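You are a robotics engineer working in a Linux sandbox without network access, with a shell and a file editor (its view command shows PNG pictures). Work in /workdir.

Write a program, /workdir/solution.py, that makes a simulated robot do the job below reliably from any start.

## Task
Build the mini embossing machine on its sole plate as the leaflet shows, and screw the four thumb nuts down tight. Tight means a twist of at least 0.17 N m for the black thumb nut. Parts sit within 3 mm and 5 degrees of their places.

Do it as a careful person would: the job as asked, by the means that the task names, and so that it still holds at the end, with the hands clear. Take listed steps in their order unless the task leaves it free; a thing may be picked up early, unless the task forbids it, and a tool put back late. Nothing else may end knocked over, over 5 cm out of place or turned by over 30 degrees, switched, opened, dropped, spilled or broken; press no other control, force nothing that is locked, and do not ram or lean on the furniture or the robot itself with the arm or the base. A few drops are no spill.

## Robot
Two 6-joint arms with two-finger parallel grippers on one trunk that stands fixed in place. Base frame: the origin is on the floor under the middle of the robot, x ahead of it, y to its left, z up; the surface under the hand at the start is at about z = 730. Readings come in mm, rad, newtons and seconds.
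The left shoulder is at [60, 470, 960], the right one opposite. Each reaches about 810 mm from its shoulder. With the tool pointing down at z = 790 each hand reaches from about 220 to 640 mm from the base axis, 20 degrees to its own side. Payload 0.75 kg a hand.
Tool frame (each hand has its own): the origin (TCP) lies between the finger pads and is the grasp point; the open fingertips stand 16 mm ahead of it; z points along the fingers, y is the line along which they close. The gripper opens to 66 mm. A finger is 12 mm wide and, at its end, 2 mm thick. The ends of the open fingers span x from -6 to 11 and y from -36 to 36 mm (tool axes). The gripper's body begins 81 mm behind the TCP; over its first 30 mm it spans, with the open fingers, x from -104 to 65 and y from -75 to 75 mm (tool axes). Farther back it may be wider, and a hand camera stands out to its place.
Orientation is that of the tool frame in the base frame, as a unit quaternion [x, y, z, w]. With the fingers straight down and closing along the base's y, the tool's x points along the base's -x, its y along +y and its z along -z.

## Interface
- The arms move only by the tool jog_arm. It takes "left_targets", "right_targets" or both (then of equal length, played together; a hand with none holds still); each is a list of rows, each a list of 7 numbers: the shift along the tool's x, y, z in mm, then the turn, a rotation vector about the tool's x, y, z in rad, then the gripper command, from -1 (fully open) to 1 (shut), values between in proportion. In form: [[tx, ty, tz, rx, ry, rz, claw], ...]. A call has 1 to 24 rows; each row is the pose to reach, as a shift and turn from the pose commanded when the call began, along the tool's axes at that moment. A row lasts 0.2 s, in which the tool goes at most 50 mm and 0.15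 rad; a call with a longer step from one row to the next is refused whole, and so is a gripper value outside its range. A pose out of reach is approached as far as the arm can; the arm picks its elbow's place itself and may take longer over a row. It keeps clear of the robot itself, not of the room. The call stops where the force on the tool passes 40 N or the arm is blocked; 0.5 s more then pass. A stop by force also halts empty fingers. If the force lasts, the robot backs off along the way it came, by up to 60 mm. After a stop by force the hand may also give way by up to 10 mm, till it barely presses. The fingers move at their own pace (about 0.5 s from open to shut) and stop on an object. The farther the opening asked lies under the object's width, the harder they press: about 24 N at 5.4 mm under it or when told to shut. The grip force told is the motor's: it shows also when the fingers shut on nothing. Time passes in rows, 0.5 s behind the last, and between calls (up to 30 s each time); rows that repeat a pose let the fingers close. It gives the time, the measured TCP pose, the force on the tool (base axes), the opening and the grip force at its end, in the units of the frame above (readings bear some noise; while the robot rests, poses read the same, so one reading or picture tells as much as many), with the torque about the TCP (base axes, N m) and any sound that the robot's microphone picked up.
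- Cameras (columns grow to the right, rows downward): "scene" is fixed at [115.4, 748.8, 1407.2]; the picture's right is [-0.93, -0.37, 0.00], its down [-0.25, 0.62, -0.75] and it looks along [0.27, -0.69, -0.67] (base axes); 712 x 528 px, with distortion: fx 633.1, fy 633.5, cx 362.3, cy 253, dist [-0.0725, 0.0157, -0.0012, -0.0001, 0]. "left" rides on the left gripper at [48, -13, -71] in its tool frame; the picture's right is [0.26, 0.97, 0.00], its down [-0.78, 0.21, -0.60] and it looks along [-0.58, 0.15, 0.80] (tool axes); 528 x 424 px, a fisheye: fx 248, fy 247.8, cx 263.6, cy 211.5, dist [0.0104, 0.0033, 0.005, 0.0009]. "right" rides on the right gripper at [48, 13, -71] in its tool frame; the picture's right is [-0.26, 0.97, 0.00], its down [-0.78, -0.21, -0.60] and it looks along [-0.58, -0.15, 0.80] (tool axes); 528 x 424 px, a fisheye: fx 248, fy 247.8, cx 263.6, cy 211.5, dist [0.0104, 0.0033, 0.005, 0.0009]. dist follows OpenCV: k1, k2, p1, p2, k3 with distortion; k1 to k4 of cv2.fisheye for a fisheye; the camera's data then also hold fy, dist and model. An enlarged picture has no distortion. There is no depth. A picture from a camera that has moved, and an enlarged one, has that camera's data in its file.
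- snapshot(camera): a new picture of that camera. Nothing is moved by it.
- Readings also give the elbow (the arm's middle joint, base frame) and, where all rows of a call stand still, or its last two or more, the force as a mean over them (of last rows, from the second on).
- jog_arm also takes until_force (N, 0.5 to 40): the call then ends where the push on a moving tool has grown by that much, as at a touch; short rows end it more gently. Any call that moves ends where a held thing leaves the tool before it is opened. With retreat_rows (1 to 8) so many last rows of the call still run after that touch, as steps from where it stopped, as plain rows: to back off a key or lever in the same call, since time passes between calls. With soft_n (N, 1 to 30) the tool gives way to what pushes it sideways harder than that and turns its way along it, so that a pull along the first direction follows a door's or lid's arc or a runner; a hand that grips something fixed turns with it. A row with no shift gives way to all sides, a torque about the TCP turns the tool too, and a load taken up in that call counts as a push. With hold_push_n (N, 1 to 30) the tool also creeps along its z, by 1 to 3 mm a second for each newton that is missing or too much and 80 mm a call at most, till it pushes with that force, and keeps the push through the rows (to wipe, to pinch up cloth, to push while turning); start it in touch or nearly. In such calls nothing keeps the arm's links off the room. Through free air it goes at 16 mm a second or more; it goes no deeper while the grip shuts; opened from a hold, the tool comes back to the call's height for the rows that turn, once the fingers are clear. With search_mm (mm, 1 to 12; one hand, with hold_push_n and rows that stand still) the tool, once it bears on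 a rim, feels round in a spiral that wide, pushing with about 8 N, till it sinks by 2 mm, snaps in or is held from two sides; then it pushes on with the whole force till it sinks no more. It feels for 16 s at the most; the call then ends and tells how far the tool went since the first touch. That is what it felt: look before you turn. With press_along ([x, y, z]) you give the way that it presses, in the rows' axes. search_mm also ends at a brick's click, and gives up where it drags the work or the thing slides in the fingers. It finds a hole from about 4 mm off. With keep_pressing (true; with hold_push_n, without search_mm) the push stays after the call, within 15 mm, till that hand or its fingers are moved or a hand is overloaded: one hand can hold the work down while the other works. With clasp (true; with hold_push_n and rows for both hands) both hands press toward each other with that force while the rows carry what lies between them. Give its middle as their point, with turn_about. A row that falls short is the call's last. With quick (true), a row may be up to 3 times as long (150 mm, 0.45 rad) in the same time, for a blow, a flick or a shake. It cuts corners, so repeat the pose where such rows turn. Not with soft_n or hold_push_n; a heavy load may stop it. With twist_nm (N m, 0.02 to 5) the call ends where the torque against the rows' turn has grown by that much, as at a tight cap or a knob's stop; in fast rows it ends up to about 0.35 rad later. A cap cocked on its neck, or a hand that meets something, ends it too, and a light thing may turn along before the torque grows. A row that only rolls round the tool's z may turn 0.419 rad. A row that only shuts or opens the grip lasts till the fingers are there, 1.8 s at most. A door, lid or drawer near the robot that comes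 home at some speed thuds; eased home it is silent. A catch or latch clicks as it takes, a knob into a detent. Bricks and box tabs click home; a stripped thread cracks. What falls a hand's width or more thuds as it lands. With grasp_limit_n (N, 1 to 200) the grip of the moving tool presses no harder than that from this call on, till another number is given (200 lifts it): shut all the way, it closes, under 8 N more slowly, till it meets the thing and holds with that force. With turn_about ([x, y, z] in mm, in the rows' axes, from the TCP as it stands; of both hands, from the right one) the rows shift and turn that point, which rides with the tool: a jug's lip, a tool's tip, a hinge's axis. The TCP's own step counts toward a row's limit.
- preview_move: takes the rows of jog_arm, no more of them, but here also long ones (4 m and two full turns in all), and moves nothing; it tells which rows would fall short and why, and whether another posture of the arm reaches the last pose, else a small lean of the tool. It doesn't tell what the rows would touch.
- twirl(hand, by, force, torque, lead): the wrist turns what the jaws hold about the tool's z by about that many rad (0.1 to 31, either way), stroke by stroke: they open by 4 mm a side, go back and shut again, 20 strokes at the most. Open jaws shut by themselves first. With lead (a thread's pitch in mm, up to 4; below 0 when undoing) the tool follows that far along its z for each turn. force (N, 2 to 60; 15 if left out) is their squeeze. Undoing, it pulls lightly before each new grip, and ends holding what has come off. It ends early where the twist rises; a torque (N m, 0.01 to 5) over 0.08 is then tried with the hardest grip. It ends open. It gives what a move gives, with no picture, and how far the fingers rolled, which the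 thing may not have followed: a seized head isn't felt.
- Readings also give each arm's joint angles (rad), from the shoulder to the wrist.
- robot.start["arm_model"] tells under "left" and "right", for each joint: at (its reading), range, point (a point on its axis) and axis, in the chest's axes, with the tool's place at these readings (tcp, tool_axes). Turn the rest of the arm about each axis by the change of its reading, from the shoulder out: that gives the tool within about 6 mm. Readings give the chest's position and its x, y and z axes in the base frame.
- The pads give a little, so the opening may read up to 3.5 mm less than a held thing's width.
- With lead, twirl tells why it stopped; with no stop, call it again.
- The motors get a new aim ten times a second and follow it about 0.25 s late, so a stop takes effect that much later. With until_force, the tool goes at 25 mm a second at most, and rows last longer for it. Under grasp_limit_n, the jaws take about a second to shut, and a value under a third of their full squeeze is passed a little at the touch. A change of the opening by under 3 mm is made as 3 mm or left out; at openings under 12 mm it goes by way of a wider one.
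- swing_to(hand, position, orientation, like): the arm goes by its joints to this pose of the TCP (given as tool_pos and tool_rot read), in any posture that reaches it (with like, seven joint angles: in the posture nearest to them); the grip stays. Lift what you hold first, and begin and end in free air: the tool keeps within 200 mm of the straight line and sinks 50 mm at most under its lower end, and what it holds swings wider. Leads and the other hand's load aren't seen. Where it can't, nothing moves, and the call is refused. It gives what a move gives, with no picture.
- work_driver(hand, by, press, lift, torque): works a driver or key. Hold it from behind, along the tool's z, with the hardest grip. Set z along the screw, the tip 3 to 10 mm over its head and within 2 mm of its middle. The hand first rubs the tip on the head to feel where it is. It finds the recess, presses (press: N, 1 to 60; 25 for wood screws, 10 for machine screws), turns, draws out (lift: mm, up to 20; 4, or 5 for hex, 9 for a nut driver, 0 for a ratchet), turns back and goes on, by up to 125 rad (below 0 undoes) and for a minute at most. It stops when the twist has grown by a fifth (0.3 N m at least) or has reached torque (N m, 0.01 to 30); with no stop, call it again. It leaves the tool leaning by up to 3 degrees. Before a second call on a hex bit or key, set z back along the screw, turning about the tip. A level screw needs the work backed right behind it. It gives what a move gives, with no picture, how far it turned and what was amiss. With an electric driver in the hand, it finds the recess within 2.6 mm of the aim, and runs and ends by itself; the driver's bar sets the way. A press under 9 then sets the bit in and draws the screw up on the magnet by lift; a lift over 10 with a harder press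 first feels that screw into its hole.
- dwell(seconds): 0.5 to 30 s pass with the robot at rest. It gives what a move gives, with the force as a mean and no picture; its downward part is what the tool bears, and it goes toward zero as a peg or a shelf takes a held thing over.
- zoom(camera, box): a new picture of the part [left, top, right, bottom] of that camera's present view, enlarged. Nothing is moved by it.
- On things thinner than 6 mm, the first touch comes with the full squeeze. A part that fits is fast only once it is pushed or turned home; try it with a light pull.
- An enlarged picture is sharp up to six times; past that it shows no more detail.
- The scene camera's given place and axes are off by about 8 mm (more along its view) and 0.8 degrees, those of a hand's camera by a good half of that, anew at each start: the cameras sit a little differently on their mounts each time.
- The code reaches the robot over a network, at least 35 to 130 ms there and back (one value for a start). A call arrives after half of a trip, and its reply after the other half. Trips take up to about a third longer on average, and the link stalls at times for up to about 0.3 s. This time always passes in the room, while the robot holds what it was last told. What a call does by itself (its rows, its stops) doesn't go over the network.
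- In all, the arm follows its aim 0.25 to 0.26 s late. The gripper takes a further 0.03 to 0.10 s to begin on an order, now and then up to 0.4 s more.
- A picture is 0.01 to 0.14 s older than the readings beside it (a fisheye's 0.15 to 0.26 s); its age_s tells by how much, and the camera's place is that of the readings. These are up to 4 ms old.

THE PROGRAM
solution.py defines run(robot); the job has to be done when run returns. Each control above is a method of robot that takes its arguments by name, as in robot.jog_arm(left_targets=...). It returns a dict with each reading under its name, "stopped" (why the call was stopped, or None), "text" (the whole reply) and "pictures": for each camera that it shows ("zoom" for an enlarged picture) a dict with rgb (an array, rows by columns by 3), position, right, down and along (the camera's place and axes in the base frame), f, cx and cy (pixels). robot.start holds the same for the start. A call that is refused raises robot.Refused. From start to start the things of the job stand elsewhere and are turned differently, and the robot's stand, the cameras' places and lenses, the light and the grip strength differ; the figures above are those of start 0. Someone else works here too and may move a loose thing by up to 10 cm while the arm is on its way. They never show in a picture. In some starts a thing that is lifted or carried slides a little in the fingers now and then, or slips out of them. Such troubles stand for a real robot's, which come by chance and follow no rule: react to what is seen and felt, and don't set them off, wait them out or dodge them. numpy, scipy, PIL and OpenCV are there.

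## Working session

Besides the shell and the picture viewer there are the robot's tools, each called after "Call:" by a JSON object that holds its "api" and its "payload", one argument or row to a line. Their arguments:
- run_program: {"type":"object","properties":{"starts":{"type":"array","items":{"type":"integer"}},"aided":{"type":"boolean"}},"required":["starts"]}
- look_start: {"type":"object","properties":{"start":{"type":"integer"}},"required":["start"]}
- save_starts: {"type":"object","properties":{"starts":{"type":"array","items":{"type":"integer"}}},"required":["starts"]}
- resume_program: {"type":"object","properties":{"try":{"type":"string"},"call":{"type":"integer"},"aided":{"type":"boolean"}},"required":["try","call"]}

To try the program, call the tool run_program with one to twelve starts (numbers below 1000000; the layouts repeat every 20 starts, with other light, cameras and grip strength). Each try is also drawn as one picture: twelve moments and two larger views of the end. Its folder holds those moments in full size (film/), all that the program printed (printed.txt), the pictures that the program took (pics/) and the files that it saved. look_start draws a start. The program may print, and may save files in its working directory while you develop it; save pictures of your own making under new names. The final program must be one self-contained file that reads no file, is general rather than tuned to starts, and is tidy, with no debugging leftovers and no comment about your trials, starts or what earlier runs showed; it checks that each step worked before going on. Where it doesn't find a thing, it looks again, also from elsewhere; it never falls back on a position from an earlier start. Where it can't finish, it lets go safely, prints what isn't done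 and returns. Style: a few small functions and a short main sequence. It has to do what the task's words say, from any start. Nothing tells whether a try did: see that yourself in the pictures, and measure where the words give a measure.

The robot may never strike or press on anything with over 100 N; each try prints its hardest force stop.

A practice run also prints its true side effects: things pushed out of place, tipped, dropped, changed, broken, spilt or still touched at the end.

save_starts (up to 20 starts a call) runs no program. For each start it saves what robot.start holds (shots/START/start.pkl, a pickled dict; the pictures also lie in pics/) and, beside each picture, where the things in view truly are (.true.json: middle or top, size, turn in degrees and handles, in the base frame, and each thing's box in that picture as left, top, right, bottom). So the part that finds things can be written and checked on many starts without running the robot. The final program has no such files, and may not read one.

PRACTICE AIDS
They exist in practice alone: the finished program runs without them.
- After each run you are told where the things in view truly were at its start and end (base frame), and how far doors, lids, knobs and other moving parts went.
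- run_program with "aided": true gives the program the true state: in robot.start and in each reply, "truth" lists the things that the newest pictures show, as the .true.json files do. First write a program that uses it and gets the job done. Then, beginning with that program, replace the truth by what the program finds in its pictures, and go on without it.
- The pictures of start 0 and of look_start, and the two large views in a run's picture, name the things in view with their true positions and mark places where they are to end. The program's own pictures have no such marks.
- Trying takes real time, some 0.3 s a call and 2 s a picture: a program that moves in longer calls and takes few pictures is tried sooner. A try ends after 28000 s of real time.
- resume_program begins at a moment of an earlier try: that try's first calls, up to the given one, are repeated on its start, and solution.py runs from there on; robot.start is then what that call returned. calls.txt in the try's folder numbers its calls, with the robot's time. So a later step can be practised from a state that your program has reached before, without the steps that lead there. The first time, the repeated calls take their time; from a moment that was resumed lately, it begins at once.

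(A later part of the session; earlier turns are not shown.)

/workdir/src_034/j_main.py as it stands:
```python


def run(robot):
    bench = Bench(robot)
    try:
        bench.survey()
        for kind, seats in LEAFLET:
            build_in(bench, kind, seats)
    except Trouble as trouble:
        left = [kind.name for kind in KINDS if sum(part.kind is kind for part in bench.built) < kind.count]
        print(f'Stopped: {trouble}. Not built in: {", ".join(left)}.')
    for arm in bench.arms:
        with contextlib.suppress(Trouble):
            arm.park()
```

```bash
cd /workdir && awk -F'[][ ]' '$2>=512 && $2<=526' runs/036_start205/log.txt | cut -c1-170; echo; awk -F'[][ ]' '$2>=172 && $2<=262' runs/036_start207/log.txt | grep -v 'checkpoint' | awk '/jog/{n++; if($0~/ w [0-9]\.|w 1[0-9]\.|w 2[0-9]\.|stopped/) print; next} {print}' | cut -c1-170 | head -40
```

```text
[512 t=683]  confirm [ 1.  -0.6 -0.6  0.1 -0.  -0.2] share 0.92
[513 t=686]    jog r 3 tip [-116.4    3.    36.1] lean 30 w 23.7 F [2.3 0.9 4.8] M [-0.19  0.19  0.16] 
[514 t=686]    jog r 2 tip [-118.9    1.9   33.4] lean 30 w 23.7 F [-2.4 -3.   2.7] M [ 0.05 -0.29 -0.05] 
[515 t=688]    jog r 4 tip [-118.4    2.6   18.4] lean 30 w 23.7 F [2.8 2.8 3.8] M [-0.14  0.19  0.1 ] 
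[516 t=689]    jog r 1 tip [-118.3    2.6   18.1] lean 30 w 13.4 F [-7.3 -8.4  5.6] M [ 0.23 -0.1  -0.09] 
[517 t=691]    jog r 6 tip [-120.5    1.3   65.2] lean 30 w 13.4 F [ 5.8  5.6 -9. ] M [ 0.17 -0.18 -0.17] 
[518 t=691]  held [-0.2  0.2 -0.1  0.2 -0.  -0.2] share 0.87
[518 t=691] PUT (array([-145.,  -12.,   38.]), 'lean', 60, 'stop')
[519 t=695]    jog r 4 tip [-122.7   -1.7  153.4] lean 30 w 0.0 F [-0.8 -0.5  0.3] M [-0.1   0.03  0.03] stopped in row 4 (right hand): the held thing left the tool; the 
[520 t=696]    jog r 1 tip [-122.7   -1.7  153.4] lean 30 w 20.0 F [0.8 0.4 1. ] M [-0.17  0.13  0.08] 
[521 t=697]    jog r 2 tip [-122.8   -1.8  153.5] lean 30 w 20.0 F [ 3.   4.2 -6.6] M [ 0.12 -0.24 -0.08] 
[522 t=698]    jog r 2 tip [-122.6   -1.3  161.2] lean 30 w 20.0 F [ 8.7  9.4 -2.5] M [-0.11  0.15  0.13] 
[523 t=700]    jog r 5 tip [-123.5   -1.2  203.4] lean 31 w 20.0 F [ 0.8  0.2 -7. ] M [ 0.2  -0.15 -0.11] 
[524 t=701]    jog r 1 tip [-123.5   -1.2  203.7] lean 30 w 66.0 F [ 0.1 -0.9  0. ] M [-0.08  0.1   0.05] 
[524 t=701] SAY Trying again: what the right hand holds does not come up.
[524 t=701] scan [-120.   -8.] orange bearing block
[525 t=703]    jog r 6 tip [-124.   -19.4  174.1] lean 25 w 66.0 F [10.5 14.  -0.7] M [-0.2   0.22  0.05] 

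[175 t=192] SURVEY 15 []
[175 t=192] PICK teal bearing block [ 162. -302.  -12.] share 0.96 tilt 89 ('right', 'lean', 23, 'w', 20.0, 'open', 62.0, 'cost', 20.7, 'seat', 'skew', 50)
[179 t=200]  confirm [ 0.4  1.8 -0.2  0.5 -0.1  0. ] share 0.90
[187 t=210]    jog r 1 tip [ 171.5 -314.     5.2] lean 23 w 0.0 F [-8.6 -3.7  0.7] M [ 0.13 -0.29  0.05] 
[191 t=216] SAY Trying again: the fingers missed the teal bearing block.
[191 t=216] scan [ 162. -302.] teal bearing block
[194 t=220] PICK teal bearing block [-151.  156.   10.] share 0.93 tilt 0 ('left', 'lean', 15, 'w', 14.0, 'open', 32.0, 'cost', 2.3, 'seat', 'skew', 0)
[199 t=227]  confirm [-2.2  0.  -0.1 -0.1 -0.   0.1] share 0.92
[207 t=237]    jog l 1 tip [-146.6  142.2   13.5] lean 15 w 13.2 F [-10.4  13.1   3.3] M [-0.34 -0.17  0.01] 
[208 t=239]    jog l 6 tip [-146.7  141.1   62.9] lean 15 w 13.2 F [ 3.8 -3.6 -7.7] M [-0.29 -0.28 -0.03] 
[209 t=239]  held [-0.2 -0.3 -0.2 -0.1 -0.3  0. ] share 0.84
[209 t=239] PUT (array([ 0., 46., 16.]), 'lean', 15, 'seat')
[210 t=241]    jog l 4 tip [-147.2  143.8  150.3] lean 15 w 13.2 F [-1.5  2.5 -7.9] M [-0.25 -0.3  -0.01] 
[211 t=244]    jog l 16 tip [-13.   46.6 151.4] lean 15 w 13.2 F [-17.4  17.8  -3. ] M [0.26 0.27 0.12] 
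[212 t=245]    jog l 2 tip [-11.   44.3 137.5] lean 15 w 13.2 F [ 4.  -5.2  5.5] M [0.24 0.33 0.03] 
[214 t=245]  held [-0.   0.1 -0.   0.3 -0.4  0.3] share 0.84
[215 t=247]    jog l 2 tip [-13.   45.7 130.9] lean 15 w 13.2 F [-3.4  1.7  3.2] M [0.23 0.09 0.05] 
[216 t=248]    jog l 2 tip [-12.4  47.1 127.2] lean 14 w 13.2 F [-5.5  6.5  1.5] M [0.11 0.15 0.01] 
[217 t=249]    jog l 2 tip [-12.   45.9 127.1] lean 14 w 13.2 F [ 12.8 -15.3   1.3] M [0.27 0.27 0.07] 
[218 t=250]    jog l 2 tip [-11.6  45.8 126.8] lean 15 w 13.2 F [ 15.  -18.8  -0.6] M [0.16 0.12 0.07] 
[219 t=251]    jog l 2 tip [-12.   46.4 124.7] lean 15 w 13.2 F [ 19.6 -22.1   0.2] M [0.31 0.29 0.04] 
[220 t=252]    jog l 2 tip [-12.3  47.  126.1] lean 14 w 13.2 F [-3.7  2.9 -8.1] M [-0.26 -0.28 -0.03] 
[221 t=253]    jog l 4 tip [-10.9  45.4 119.5] lean 15 w 13.2 F [ 2.8 -4.7  5.5] M [0.34 0.26 0.03] 
[222 t=255]    jog l 6 tip [-11.4  46.1  97.9] lean 15 w 13.2 F [ 3.2 -2.7  3.8] M [0.16 0.26 0.  ] 
[223 t=256]    jog l 5 tip [-11.4  45.3  80.3] lean 15 w 13.2 F [ 3.7 -3.5  4.6] M [0.25 0.28 0.02] 
[224 t=258]    jog l 5 tip [-11.3  44.9  61.5] lean 15 w 13.2 F [ 3.9 -4.4  4.6] M [0.26 0.27 0.02] 
[225 t=260]    jog l 6 tip [-13.1  46.8  43.1] lean 15 w 13.2 F [-8.7  9.7  3.5] M [ 0.01  0.03 -0.02] 
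[226 t=261]    jog l 4 tip [-11.8  46.5  31. ] lean 14 w 13.2 F [ 2.1 -3.7  4.1] M [0.32 0.22 0.04] 
[227 t=262]    jog l 2 tip [-13.2  47.2  27. ] lean 14 w 13.2 F [-12.5  13.9   2.6] M [-0.03  0.11  0.  ] 
[227 t=262]  lower True [-1.2  0.8 -3. ]
[227 t=262]  insert True [-1.3  0.9 -3.1  0.2  0.4  0.1]
[228 t=263]    jog l 1 tip [-13.2  47.1  26.6] lean 14 w 20.2 F [-9.6 10.1  2.6] M [0.14 0.03 0.  ] 
[229 t=264]    jog l 2 tip [-12.6  46.9  27.2] lean 14 w 20.2 F [ 4.1 -3.9 -3.7] M [0.05 0.17 0.03] 
[230 t=265]    jog l 2 tip [-11.8  47.   28.3] lean 15 w 20.2 F [ 5.5 -5.4 -6.8] M [-0.08 -0.04 -0.04] 
[231 t=266]    jog l 2 tip [-11.4  46.9  32.3] lean 15 w 20.2 F [ 3.2 -2.4 -7. ] M [-0.33 -0.15 -0.05] 
[232 t=268]    jog l 6 tip [-14.7  45.7  84.8] lean 15 w 20.2 F [-1.7  3.  -8.1] M [-0.24 -0.26 -0.02] 
[235 t=269]  inspect [-0.5  0.2  0.  -1.1  0.3  0.2] share 0.96
[235 t=269] PICK teal bearing block [ 158. -322.  -12.] share 0.95 tilt 90 ('right', 'lean', 21, 'w', 20.0, 'open', 62.0, 'cost', 23.0, 'seat', 'skew', 50)
[240 t=280]  confirm [ 0.7  1.6  1.2 -0.1 -0.1 -2.3] share 0.77
[243 t=286]    jog r 1 tip [ 170.  -333.8    1.1] lean 23 w 0.0 F [-6.1 -2.6  5. ] M [ 0.12 -0.13  0.04] 
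```

```bash
cd /workdir && ls && head -c 600 solution.py && echo && wc -l src/*.py final_035.py && diff -rq src src_035
```

```text
__pycache__
build.py
core0.py
dev.py
devrun.py
exphelp.py
explib.py
final.py
final_035.py
lint.py
machine.py
mock.py
pics
plot.py
runs
shots
show.py
sol_dev.py
solution.py
src
src_034
src_035
start0
sub.py
t1.py
t10.py
t11.py
t12.py
t13.py
t14.py
t2.py
t20.py
t21.py
t22.py
t23.py
t24.py
t25.py
t26.py
t27.py
t28.py
t29.py
t3.py
t30.py
t31.py
t32.py
t33.py
t34.py
t35.py
t36.py
t37.py
t38.py
t39.py
t4.py
t40.py
t41.py
t42.py
t43.py
t44.py
t45.py
t46.py
t47.py
t48.py
t49.py
t5.py
t50.py
t51.py
t52.py
t6.py
t60.py
t61.py
t7.py
t70.py
t71.py
t72.py
t73.py
t74.py
t75.py
t76.py
t77.py
t78.py
t79.py
t8.py
t80.py
t81.py
t9.py
tmp
tools_montage.py
vis0.py
import sys; sys.path.insert(0,'/workdir')
from devrun import *
run=drops(seconds=7000)

    78 src/a_geometry.py
   190 src/b_shapes.py
   146 src/c_pictures.py
   289 src/d_arm.py
    56 src/e_finding.py
   215 src/f_fitting.py
   167 src/g_bench.py
   241 src/h_planning.py
   382 src/i_moves.py
    15 src/j_main.py
  1728 final_035.py
  3507 total
Files src/b_shapes.py and src_035/b_shapes.py differ
Files src/f_fitting.py and src_035/f_fitting.py differ
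Files src/g_bench.py and src_035/g_bench.py differ
```

```bash
cd /workdir && cp final_035.py solution.py && diff -u src_035/b_shapes.py src/b_shapes.py; diff -u src_035/f_fitting.py src/f_fitting.py; diff -u src_035/g_bench.py src/g_bench.py
```

```text
--- src_035/b_shapes.py	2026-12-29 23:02:31.072408753 +0000
+++ src/b_shapes.py	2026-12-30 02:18:00.649394586 +0000
@@ -64,6 +64,10 @@
             hidden |= np.where(slope < 0, share, 0).max(1) < np.where(slope > 0, share, 1).min(1).clip(max=1)
         return hidden
 
+    def encloses(self, points):
+        """Which points lie well inside the shape."""
+        return np.any([(points @ planes[:, :3].T + planes[:, 3]).max(1) < -3 for planes in self.planes], axis=0)
+
     def edges(self, eye):
         """Indices of the edge pieces that show from the eye."""
         sight = self.middles - eye
--- src_035/f_fitting.py	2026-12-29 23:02:31.072446363 +0000
+++ src/f_fitting.py	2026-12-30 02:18:00.648833526 +0000
@@ -1,8 +1,11 @@
 
 
 Match = collections.namedtuple('Match', 'evidence share place')
+CLEAR, SURE, LIKELY = .76, .69, .52
 LYING = np.diag([5, 5, .3, .002, .002, .15])
 FREE = np.diag([5, 5, 8, .15, .15, .15])
+SPECKS = lattice(np.linspace(-.5, .5, 7), np.linspace(-.5, .5, 7), (0,))
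+SLANTS = np.radians(np.insert(np.vstack([[0, 0], ring(17, 6), ring(34, 12)]), 2, 0, axis=1))
 
 
 def find_edges(picture, shape, place, reach):
@@ -112,9 +115,8 @@
         return sorted(found, key=lambda guess: -guess[0])
 
 
-def paint(picture, kind, place):
-    """How well the colour at a pose suits a kind of part, from 0 to 1."""
-    points = apply(place, (kind.shape.skin[::3] + kind.shape.middle * .25) / 1.25)
+def painted(picture, kind, points):
+    """How well the colour at some points suits a kind of part, from 0 to 1."""
     pixels = picture.project(points)[picture.shows(points)].round().astype(int)
     colours = picture.rgb[pixels[:, 1], pixels[:, 0]]
     return colour_maps(colours, picture.grey)[kind.colour].mean() if len(colours) > len(points) / 3 else 0
@@ -131,7 +133,14 @@
         yield from np.split(pose((level - sunk)[:, None] * Z) @ poses, 4)
 
 
-def sweep(picture, kind, spot, reach=14):
+def ways_to_stray(kind, rest, spot):
+    """Poses in which a part may have come down on the machine: with its middle at a spot, level or at a slant."""
+    centred = pose(-apply(rest, kind.shape.middle)) @ rest
+    for slant in SLANTS[:1 if kind is NUT else None]:
+        yield from np.split(combos(pose(spot, slant), spin(Z, np.arange(0, 360, 7.5)), centred), 2)
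+
+
+def sweep(picture, kind, spot, ways=ways_to_lie, reach=14):
     """Slides the outline of a part, resting in each of its ways, over the picture near a spot. Gives the best poses."""
     shape, eye, pixel = kind.shape, picture.camera[:3, 3], picture.project(spot)
     shrink = (.8 if kind is NUT else 1.5) * picture.focal[0] / norm(spot - eye)
@@ -156,7 +165,7 @@
         return score.max(), pose(picture.on_level(pixel + shift, middle[2]) - picture.on_level(pixel, middle[2])) @ place
 
     for k, rest in enumerate(kind.found_in):
-        found = [max(map(slide, poses), key=lambda entry: entry[0]) for poses in ways_to_lie(kind, rest, spot)]
+        found = [max(map(slide, poses), key=lambda entry: entry[0]) for poses in ways(kind, rest, spot)]
         yield from (place for _, place in sorted(found, key=lambda entry: -entry[0])[:3 if k else 10])
 
 
@@ -181,5 +190,26 @@
         best = slanted if slanted.evidence > best.evidence + .6 * len(kind.shape.middles) ** .5 else best
         trust = np.clip(4 * best.evidence / norm(kind.shape.steps[kind.shape.sharp], axis=1).sum(), 0, 1) ** .5
     known = any(norm(apply(place, kind.shape.middle) - apply(best.place, kind.shape.middle)) < 6 for place in known)
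-    trust = 1 if known else trust * min(1, 1.5 * paint(picture, kind, best.place))
+    inner = apply(best.place, (kind.shape.skin[::3] + kind.shape.middle * .25) / 1.25)
+    trust = 1 if known else trust * min(1, 1.5 * painted(picture, kind, inner))
     return best._replace(share=best.share * trust * (1.1 if kind.colour == 'steel' else 1))
+
+
+def identify_stray(picture, kind, machine):
+    """The best match, or None, for a part that lies anyhow on the machine's shapes and does not reach into them."""
+    def refine(starts):
+        matches = sorted((fit(picture, kind.shape, place, FREE) for place in starts), key=lambda match: -match.evidence)
+        return list(itertools.islice(filter(possible, matches), 8))
+
+    def possible(match):
+        inside = sum(shape.encloses(apply(inv(place) @ match.place, kind.shape.skin)) for shape, place in machine)
+        return match.share > LIKELY and inside.mean() < .02
+
+    tops = np.vstack([apply(place, shape.skin) for shape, place in machine])
+    tops, step = tops[KDTree(RODS[:, :2]).query(tops[:, :2])[0] > 4], 15 if kind is NUT else 30
+    spots = lattice(range(-90, 91, step), range(-75, 76, step), (0,))
+    spots[:, 2] = [tops[norm(tops[:, :2] - spot[:2], axis=1) < step / 2, 2].max(initial=0) + 12 for spot in spots]
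+    leading = refine(place for spot in spots if painted(picture, kind, spot + SPECKS * step) > .15
+                     for place in sweep(picture, kind, spot, ways_to_stray))
+    matches = leading + refine(match.place @ twin for match in leading for twin in kind.twins)
+    return best_of(matches) if matches else None
--- src_035/g_bench.py	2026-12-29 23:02:31.072476323 +0000
+++ src/g_bench.py	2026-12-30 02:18:00.649652176 +0000
@@ -2,7 +2,6 @@
 
 # ---------------------------------------------------------------- what stands where
 
-CLEAR, SURE, LIKELY = .76, .69, .52
 VIEWS = (-90, 90), (60, 110), (50, 330), (-100, 340)
 MORE_VIEWS = (-20, 220), (-20, 440), (-170, 220), (0, 0), (110, 220), (-180, 30), (-150, 480), (80, 480), (-20, 580)
 FARTHEST = 190, 590
@@ -119,13 +118,28 @@
                     if match.share > LIKELY:
                         self.sightings.append(Part(kind, match.place, match.share))
 
+    def scan_machine(self, arm, kind):
+        """Looks for a part that has come down on the plate or on what is built in."""
+        machine = [(PLATE, np.eye(4)), *((part.kind.shape, part.place) for part in self.built)]
+        top = max([10, *(part.middle[2] for part in self.built)]) + 20
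+        if self.use(arm).view(top * Z, 200, unlike=[arm.joints]):
+            arm.look()
+            picture = arm.zoom(top / 2 * Z, 250)
+            picture.blockers += machine
+            match = identify_stray(picture, kind, machine)
+            if match and match.share > SURE:
+                self.sightings.append(Part(kind, match.place, match.share, halfway=True))
+
     def search(self, kind):
-        """Looks round for the missing parts of a kind, from where one was last lost outward."""
+        """Looks round for the missing parts of a kind, from where one was last lost outward, and then on the machine."""
         spots = sorted(((x, sign * y) for x, y in VIEWS + MORE_VIEWS for sign in (1, -1)),
                        key=lambda spot: norm(spot - self.lost_at))
         for spot in [self.lost_at] * self.lost_at.any().item() + [part.middle[:2] for part in self.doubts(kind)] + spots:
             if self.missing(kind):
                 self.scan(spot, [kind], unlike=True)
+        for arm in self.arms:
+            if self.missing(kind):
+                self.scan_machine(arm, kind)
         self.searched.add(kind)
 
     def find(self, kind):
```

```bash
cd /workdir && cat src/j_main.py src/i_moves.py
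```

```text
def run(robot):
    """Finds the parts, builds them in as the leaflet shows, and takes the hands away."""
    bench = Bench(robot)
    try:
        bench.survey()
        for kind, seats in LEAFLET:
            build_in(bench, kind, seats)
    except Trouble as trouble:
        left = [kind.name for kind in KINDS if sum(part.kind is kind for part in bench.built) < kind.count]
        print(f'Stopped: {trouble}. Not built in: {", ".join(left)}.')
    for arm in bench.arms:
        with contextlib.suppress(Trouble):
            arm.park()


# ---------------------------------------------------------------- moving parts

NEAR_REACHES = 20, 14, 10, 7, 5, 3, 3
NUT_TURNS, NUT_TWIST = 5.8, .22
WOBBLE = np.insert(np.vstack([[0, 0], ring(2, 5)[[0, 2, 4, 1, 3]]]), 2, -4, axis=1)


def span(kind):
    """How many mm a close picture of a part should take in."""
    return 1.15 * norm(np.ptp(kind.shape.corners, axis=0)) + 25


def nearest(kind, place, like):
    """Of the poses that look the same as a place, the one nearest to another."""
    places = place @ kind.same
    place = places[gap(like, places)[1].argmin()]
    return place @ pose(turn=kind.axis * vector(inv(place) @ like)[3:])


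def confirm(bench, arm, part):
    """Looks closely at a part. Gives it as it truly lies, if that is about where it was seen."""
    kind = part.kind
    arm.look()
    picture = bench.close_up(arm, part.middle, span(kind) + 20)
    if on_plate(part.middle):
        match = fit(picture, kind.shape, part.place, FREE / 3)
    else:
        match = identify(picture, kind, part.middle, [part.place])
    seen = Part(kind, nearest(kind, match.place, part.place))
    bench.forget(part)
    if match.share > LIKELY and norm(seen.middle - part.middle) < 6 and gap(seen.place, part.place)[1] < 10:
        return seen
    if match.share > SURE:
        bench.sightings.append(seen)
    raise Trouble(f'the {kind.name} is not where it was seen')


def withdraw(bench, arm, opening, part):
    """Lets go of a part and takes the hand away."""
    arm.load = np.zeros((0, 3))
    arm.grip(opening)
    arm.ease()
    above, near = way_in(arm, Hold(arm.tool, opening, None, None), np.vstack([bench.obstacles(), part.skin], dtype=np.float32))
    if arm.insist(arm.solve(np.vstack([line(arm.tool, near), line(near, above)])), pace=12):
        arm.grip(OPEN)


def lower(arm, tool):
    """Goes straight down to a pose in stages, the first one short. False if it sticks."""
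    drop = arm.tool[2, 3] - tool[2, 3]
    for height in [*np.arange(drop - 11, 5, -18), 0]:
        stage = pose(height * Z) @ tool
        if not arm.move(stage, pace=6) or arm.tool[2, 3] - stage[2, 3] > 4.5:
            return False
    return arm.settle(tool, within=1, tries=1)


class Carry:
    """A part in a hand, from its picking up on."""

    def __init__(self, bench, part, seats):
        self.bench, self.kind, self.seat = bench, part.kind, None
        plan = plan_pick(bench, part, seats)
        if plan is None:
            bench.look_again(part)
            raise Trouble(f'no grasp takes the {part.kind.name} to its seat')
        self.arm, hold, self.grasp, self.width, self.direct = plan
        bench.attempt = self.arm, hold.tool
        above, near = way_in(self.arm, hold, bench.obstacles())
        bench.use(self.arm).travel(above)
        seen = confirm(bench, self.arm, part)
        shift = seen.place @ inv(part.place)
        self.origin = Hold(shift @ hold.tool, hold.opening, shift @ hold.place, None)
        self.seize(seen, shift @ near)

    def seize(self, part, near):
        """Goes in by way of a near pose, shuts the fingers on the part and lifts it."""
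        arm, (tool, opening, place, _) = self.arm, self.origin
        arm.opening, as_it_lay = opening, nearest(self.kind, part.place, place)
        if (arm.move(pose(15 * Z) @ near, pace=20) and arm.settle(pose(15 * Z) @ near, within=1.2, tries=2)
                and arm.follow(arm.solve(np.vstack([line(arm.tool, near), line(near, tool)])), pace=7)
                and arm.settle(tool, within=1.2, tries=3)):
            arm.grip(0)
        if arm.opening or not -3.5 < arm.width - self.width < 3.5 + .4 * gap(as_it_lay, place)[1]:
            withdraw(self.bench, arm, opening, part)
            raise Trouble(f'the fingers missed the {self.kind.name}')
        guesses = [self.squared(inv(arm.tool) @ place), inv(arm.tool) @ as_it_lay]
        self.held, arm.load = guesses[0], apply(guesses[0], self.kind.shape.corners)
        arm.insist(arm.solve(line(arm.tool, arm.raised(tool, rise_of(part)))), pace=12)
        self.measure(guesses)

    @property
    def place(self):
        return self.arm.tool @ self.held

    def squared(self, held):
        """A pose in the hand, with the pinched faces brought flat onto the pads."""
        held = pose(PAD, np.cross((held @ self.grasp)[:3, 1], Y)) @ pose(-PAD) @ held
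        return pose(-apply(held @ self.grasp, PAD) * Y) @ held

    def let_go(self):
        if not self.arm.opening:
            self.bench.lost_at = self.arm.tool[:2, 3]
            withdraw(self.bench, self.arm, min(self.width + 6, OPEN), Part(self.kind, self.place))

    def check(self):
        """Makes sure that the part is still in the fingers."""
        if self.arm.width < self.width - 4:
            self.let_go()
            raise Trouble(f'the {self.kind.name} slipped out of the fingers')

    def measure(self, guesses):
        """Finds how the part sits between the fingers: square to them, unless it is plainly not."""
        self.check()
        arm, shape = self.arm, self.kind.shape
        picture = self.bench.close_up(arm, apply(arm.tool @ guesses[0], shape.middle), span(self.kind))
        axes = np.kron(np.eye(2), arm.tool[:3, :3])

        def slid(slides, swivels):
            shifts = pose(lattice(slides, (0,), (0, 6)) + PAD)
            starts = combos(arm.tool, shifts, spin(Y, np.array(swivels)), pose(-PAD), guesses)
            return best_of(fit(picture, shape, start, axes * [4, .7, 4, .03, .15, .03], NEAR_REACHES) for start in starts)
        match = slid((0,), (0, -14, 14))
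        if match.share < .8 and (other := slid(range(-16, 17, 8), range(-45, 46, 15))).evidence > match.evidence + 15:
            match = other
        self.held = inv(arm.tool) @ match.place
        if gap(self.held, self.squared(self.held))[1] < 4:
            match = fit(picture, shape, arm.tool @ self.squared(self.held), axes * [2, .7, 2, .006, .1, .012], NEAR_REACHES[3:])
            self.held = inv(arm.tool) @ match.place
        arm.load = apply(self.held, shape.corners)

    def bring_over(self, seats):
        """Carries the part to over a seat or a stopover. Gives the hold in which to let go."""
        for _ in range(4):
            hold = plan_put(self.bench, self.arm, self.kind, self.held, seats, self.direct)
            if hold is None:
                raise Trouble(f'the {self.kind.name} is not held in a way that gets it to its seat')
            planned, self.direct, self.bench.attempt = self.held, hold.seat is not None, (self.arm, hold.tool)
            self.arm.travel(pose(rise_of(Part(self.kind, hold.place)) * Z) @ hold.tool)
            self.check()
            self.seat = hold.seat
            self.arm.look()
            self.measure([planned])
            distance, angle = gap(planned, self.held)
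            if distance < 2.5 and angle < 4:
                break
        return hold._replace(tool=hold.place @ inv(self.held))

    def hover(self, hold, shift=0 * Z):
        """Brings the part, with a shift, to just over the first thing that it meets on its way down."""
        mouth = pose(shift + (self.kind.rim + 4 - self.kind.level(hold.place)) * Z) @ hold.tool
        self.arm.move(pose(3 * Z) @ mouth, pace=15)
        self.arm.settle(mouth, within=.7)

    def insert(self, hold):
        """Brings the part down into its seat, by feel where it sticks. False if it has not gone in."""
        arm, kind = self.arm, self.kind
        if kind is NUT:
            return self.start_thread(hold)
        self.hover(hold)
        if lower(arm, hold.tool) and kind.level(hold.place) < kind.rim - 5:
            return True
        self.check()
        arm.feel_down()
        self.measure([self.held])
        place = self.place
        arm.move(pose(Z) @ arm.tool)
        sunk = kind.level(place) < kind.rim - 3.5
        return sunk and norm(place[:2, 3] - hold.place[:2, 3]) < 4 and tilt(kind, place, hold.place) < 8

    def feel_rod(self, hold, obstacles):
        """How high the nut stands with its rim on the rod's top, too far off the middle to sink on. None if it finds no rod."""
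        arm, shifts = self.arm, np.insert(ring(5.5, 8), 2, 0, axis=1)
        room = [min(clearance(pose(shift) @ hold.tool, arm.width, obstacles), 3) for shift in shifts]
        radial = abs(shifts @ unit(hold.tool[:3, 3] - arm.errors[:3]))
        for shift in shifts[np.argsort(radial / 4 - room)[:3]]:
            self.hover(hold, shift)
            arm.move(pose(shift - 4 * Z) @ hold.tool, pace=6)
            place = self.place
            arm.settle(pose(6 * Z) @ arm.tool, within=2.5)
            if 3.3 < norm(place[:2, 3] - hold.place[:2, 3]) < 8.5 and abs(place[2, 3] - ROD_TOP) < 2.5:
                return place[2, 3]
        return None

    def start_thread(self, hold):
        """Turns the nut to and fro on the rod's top till it sinks on, and then forward. False if it does not sink."""
        arm, obstacles = self.arm, self.bench.obstacles()
        tools = hold.place @ spin(Z, -np.arange(0, 2 * FIRST_TURN + 1, 5)) @ inv(self.held)
        free = np.isfinite(awkwardness(arm, np.array([tools[:-1], tools[1:]])))
        free &= [clearance(tool, hold.opening, obstacles) > 2 for tool in tools[1:]]
        tools = tools[:FIRST_TURN // 5 + 1 + np.r_[free[FIRST_TURN // 5:], False].argmin()]
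        top = self.feel_rod(hold, obstacles)
        if top is None:
            return False
        self.hover(hold)
        for shift in WOBBLE:
            arm.follow(arm.solve(pose(shift) @ np.vstack([tools[:9], tools[7::-1]])))
            self.check()
            if self.place[2, 3] < top - 1.5:
                arm.follow(arm.solve(pose([*self.place[:2, 3] - hold.place[:2, 3], -4]) @ tools))
                if self.place[2, 3] < top - 1.5:
                    return True
                arm.follow(arm.solve(pose(shift) @ tools[::-1]))
        return False

    def set_down(self, seats):
        """Brings the part down at a seat or a stopover, and gives that hold."""
        for _ in range(6):
            hold = self.bring_over(seats)
            if hold.seat is None:
                self.arm.move(pose(14 * Z) @ hold.tool, pace=15)
                self.arm.settle(pose(11 * Z) @ hold.tool, within=2)
            if lower(self.arm, hold.tool) if hold.seat is None else self.insert(hold):
                self.check()
                return hold
            self.bench.note_mishap()
            self.arm.ease()
            self.arm.move(pose(rise_of(Part(self.kind, hold.place)) * Z) @ hold.tool, pace=12)
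            self.measure([self.held])
        raise Trouble(f'the {self.kind.name} does not go down')

    def put_back(self):
        """Takes the part back to where it lay, or else lets go of it where it is. False then."""
        tool, opening, place, _ = self.origin
        part = Part(self.kind, place)
        try:
            self.check()
            self.arm.travel(pose(rise_of(part) * Z) @ tool)
            self.check()
        except Trouble:
            self.let_go()
            return False
        lower(self.arm, tool)
        withdraw(self.bench, self.arm, opening, part)
        self.bench.sightings.append(part)
        return True


def tilt(kind, place, like):
    return gap(nearest(kind, place, like), like)[1]


def is_seated(kind, place, seat):
    """Whether a part is in its seat. For a nut it is enough to stand on its rod."""
    offset = apply(place, kind.shape.middle) - apply(seat, kind.shape.middle)
    if kind is NUT:
        return norm(offset[:2]) < 3 and offset[2] < 10 and place[2, 2] > .97
    if kind is CRANKED:
        return norm(place[:3, 3] - seat[:3, 3]) < 3 and place[1, 1] > np.cos(np.radians(4.5))
    return norm(offset) < 3 and tilt(kind, place, seat) < 4.5


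def seat_matches(picture, kind, seat):
    """The best match for a part straight over its seat, and then the best if it may also lie askew near there."""
    def refine(starts, reaches=NEAR_REACHES[1:]):
        return [fit(picture, kind.shape, start, FREE / 2, reaches) for start in starts]
    heights = [height for height in (0, 4, 8, 16, 24, 32, 44, 56, 70) if kind.level(seat) + height < kind.rim + 15]
    yield (match := best_of(refine(pose(np.outer(heights, Z)) @ seat)))
    if kind is not NUT:
        scatter = np.random.default_rng(0).uniform(-1, 1, (200, 6)) * [12, 12, 5, .15, .8 if kind is CRANKED else .15, .25]
        askew = pose(seat[:3, 3] + scatter[:, :3] + 4 * Z, scatter[:, 3:]) @ pose(-seat[:3, 3]) @ seat
        match = best_of([match, *refine(askew)])
        yield best_of([match, *refine([match.place @ twin for twin in kind.twins], NEAR_REACHES[3:])])


def inspect(bench, arm, kind, seat):
    """The best match for a part that was let go at or over a seat, from nearby or else from above.
    One view tells the distance poorly, so the seat has a say in that."""
    middle, matches, views = apply(seat, kind.shape.middle), [], []
    for again in range(3):
        if again:
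            arm.view(middle, 200, unlike=views)
        views.append(arm.joints)
        arm.look()
        sight = middle - arm.camera[:3, 3]
        for match in seat_matches(bench.close_up(arm, middle, span(kind) + 20), kind, seat):
            share = np.clip((middle - apply(match.place, kind.shape.middle)) @ sight / (sight @ sight), -.01, .01)
            matches.append(match._replace(place=pose(share * sight) @ match.place))
            if match.share > LIKELY and is_seated(kind, matches[-1].place, seat):
                return matches[-1]
    return best_of(matches)


def screw_down(bench, seat, height):
    """Turns a nut that stands so high over its seat, stroke by stroke, till it resists in two strokes running.
    Gives the arm, whether the nut resisted, and the turns made."""
    arm, stroke = plan_stroke(bench, seat)
    middle = reached = len(stroke) // 2
    hold = Hold(pose(height * Z) @ stroke[middle], STROKE_OPENING, None, None)
    above, near = way_in(arm, hold, bench.obstacles())
    bench.attempt = arm, stroke[middle]
    bench.use(arm).travel(above)
    arm.look()
    arm.opening = STROKE_OPENING
    arm.insist(arm.solve(np.vstack([line(arm.tool, near), line(near, hold.tool)])), pace=10)
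    turns, stops = 0, 0
    while turns < height + 2.5 and stops < 2:
        tools = pose(max(height - turns, 0) * Z) @ stroke
        arm.opening = STROKE_OPENING
        arm.insist(arm.solve(tools[reached::-1]))
        arm.settle(tools[0], within=2, tries=2)
        arm.opening = 0
        arm.follow(arm.solve(tools), twist_nm=NUT_TWIST)
        reached = gap(arm.tool, tools)[1].argmin()
        turns, stops = turns + max(reached, 4) / 72, (stops + 1) * ('torque' in (arm.stopped or ''))
        if abs(arm.width - 23) > 3:
            break
    arm.opening = STROKE_OPENING
    arm.insist(arm.solve(tools[np.linspace(reached, middle, 22).astype(int)]))
    withdraw(bench, arm, STROKE_OPENING, Part(NUT, seat))
    return arm, stops == 2, turns


def tighten(bench, seat):
    """Screws a nut down till it resists and is seen to be low."""
    height = NUT_TURNS
    for _ in range(5):
        try:
            arm, resists, turns = screw_down(bench, seat, height)
            match = inspect(bench, arm, NUT, seat)
            height = np.clip(match.place[2, 3] - seat[2, 3] - .5, 0, height) if match.share > LIKELY else max(height - turns, 0)
            if resists and height < 1.2:
                return
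        except Trouble as trouble:
            print(f'Trying again: {trouble}.')
        bench.note_mishap()
    print('A thumb nut is not tight.')


def check_seat(bench, arm, kind, seat):
    """Notes a part that was let go over a seat as built in, or else as a part to be taken anew."""
    match = inspect(bench, arm, kind, seat)
    bench.forget(Part(kind, seat))
    if match.share < LIKELY or not is_seated(kind, match.place, seat):
        bench.sightings += [Part(kind, match.place, match.share, halfway=True)] * int(match.share > LIKELY)
        raise Trouble(f'the {kind.name} does not sit in its place')
    bench.built.append(Part(kind, seat))
    if kind is NUT:
        tighten(bench, seat)


def move_part(bench, part, seats):
    """One move of a loose part: into a seat, or to a stopover on its way there.
    A part that is lost over a seat may have dropped into it."""
    carry = Carry(bench, part, seats)
    arm, kind = carry.arm, part.kind
    try:
        hold = carry.set_down(seats)
    except Trouble:
        if not arm.opening and carry.put_back() or carry.seat is None:
            raise
        return check_seat(bench, arm, kind, carry.seat)
    part = Part(kind, hold.place if hold.seat is None else carry.place, halfway=True)
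    withdraw(bench, arm, hold.opening, part)
    if hold.seat is None:
        bench.sightings.append(part)
    else:
        check_seat(bench, arm, kind, hold.seat)


def build_in(bench, kind, seats):
    """Brings parts of a kind to these seats: first one that is on its way, last one that gave trouble, else the outermost."""
    def rank(part):
        return part.halfway, -sum(map(part.overlaps, snags)), part.share > SURE, abs(part.middle[1])
    snags = []
    for _ in range(8 * len(seats) + 1):
        free = [seat for seat in seats if all(norm(apply(seat, kind.shape.middle) - part.middle) > 3 for part in bench.built)]
        if not free:
            return
        chosen = []
        try:
            chosen = sorted(bench.find(kind), key=rank)[-1:]
            if not chosen:
                break
            move_part(bench, chosen[0], free)
        except Trouble as trouble:
            snags += chosen
            bench.note_mishap()
            print(f'Trying again: {trouble}.')
    raise Trouble(f'the {kind.name} could not be built in')
```

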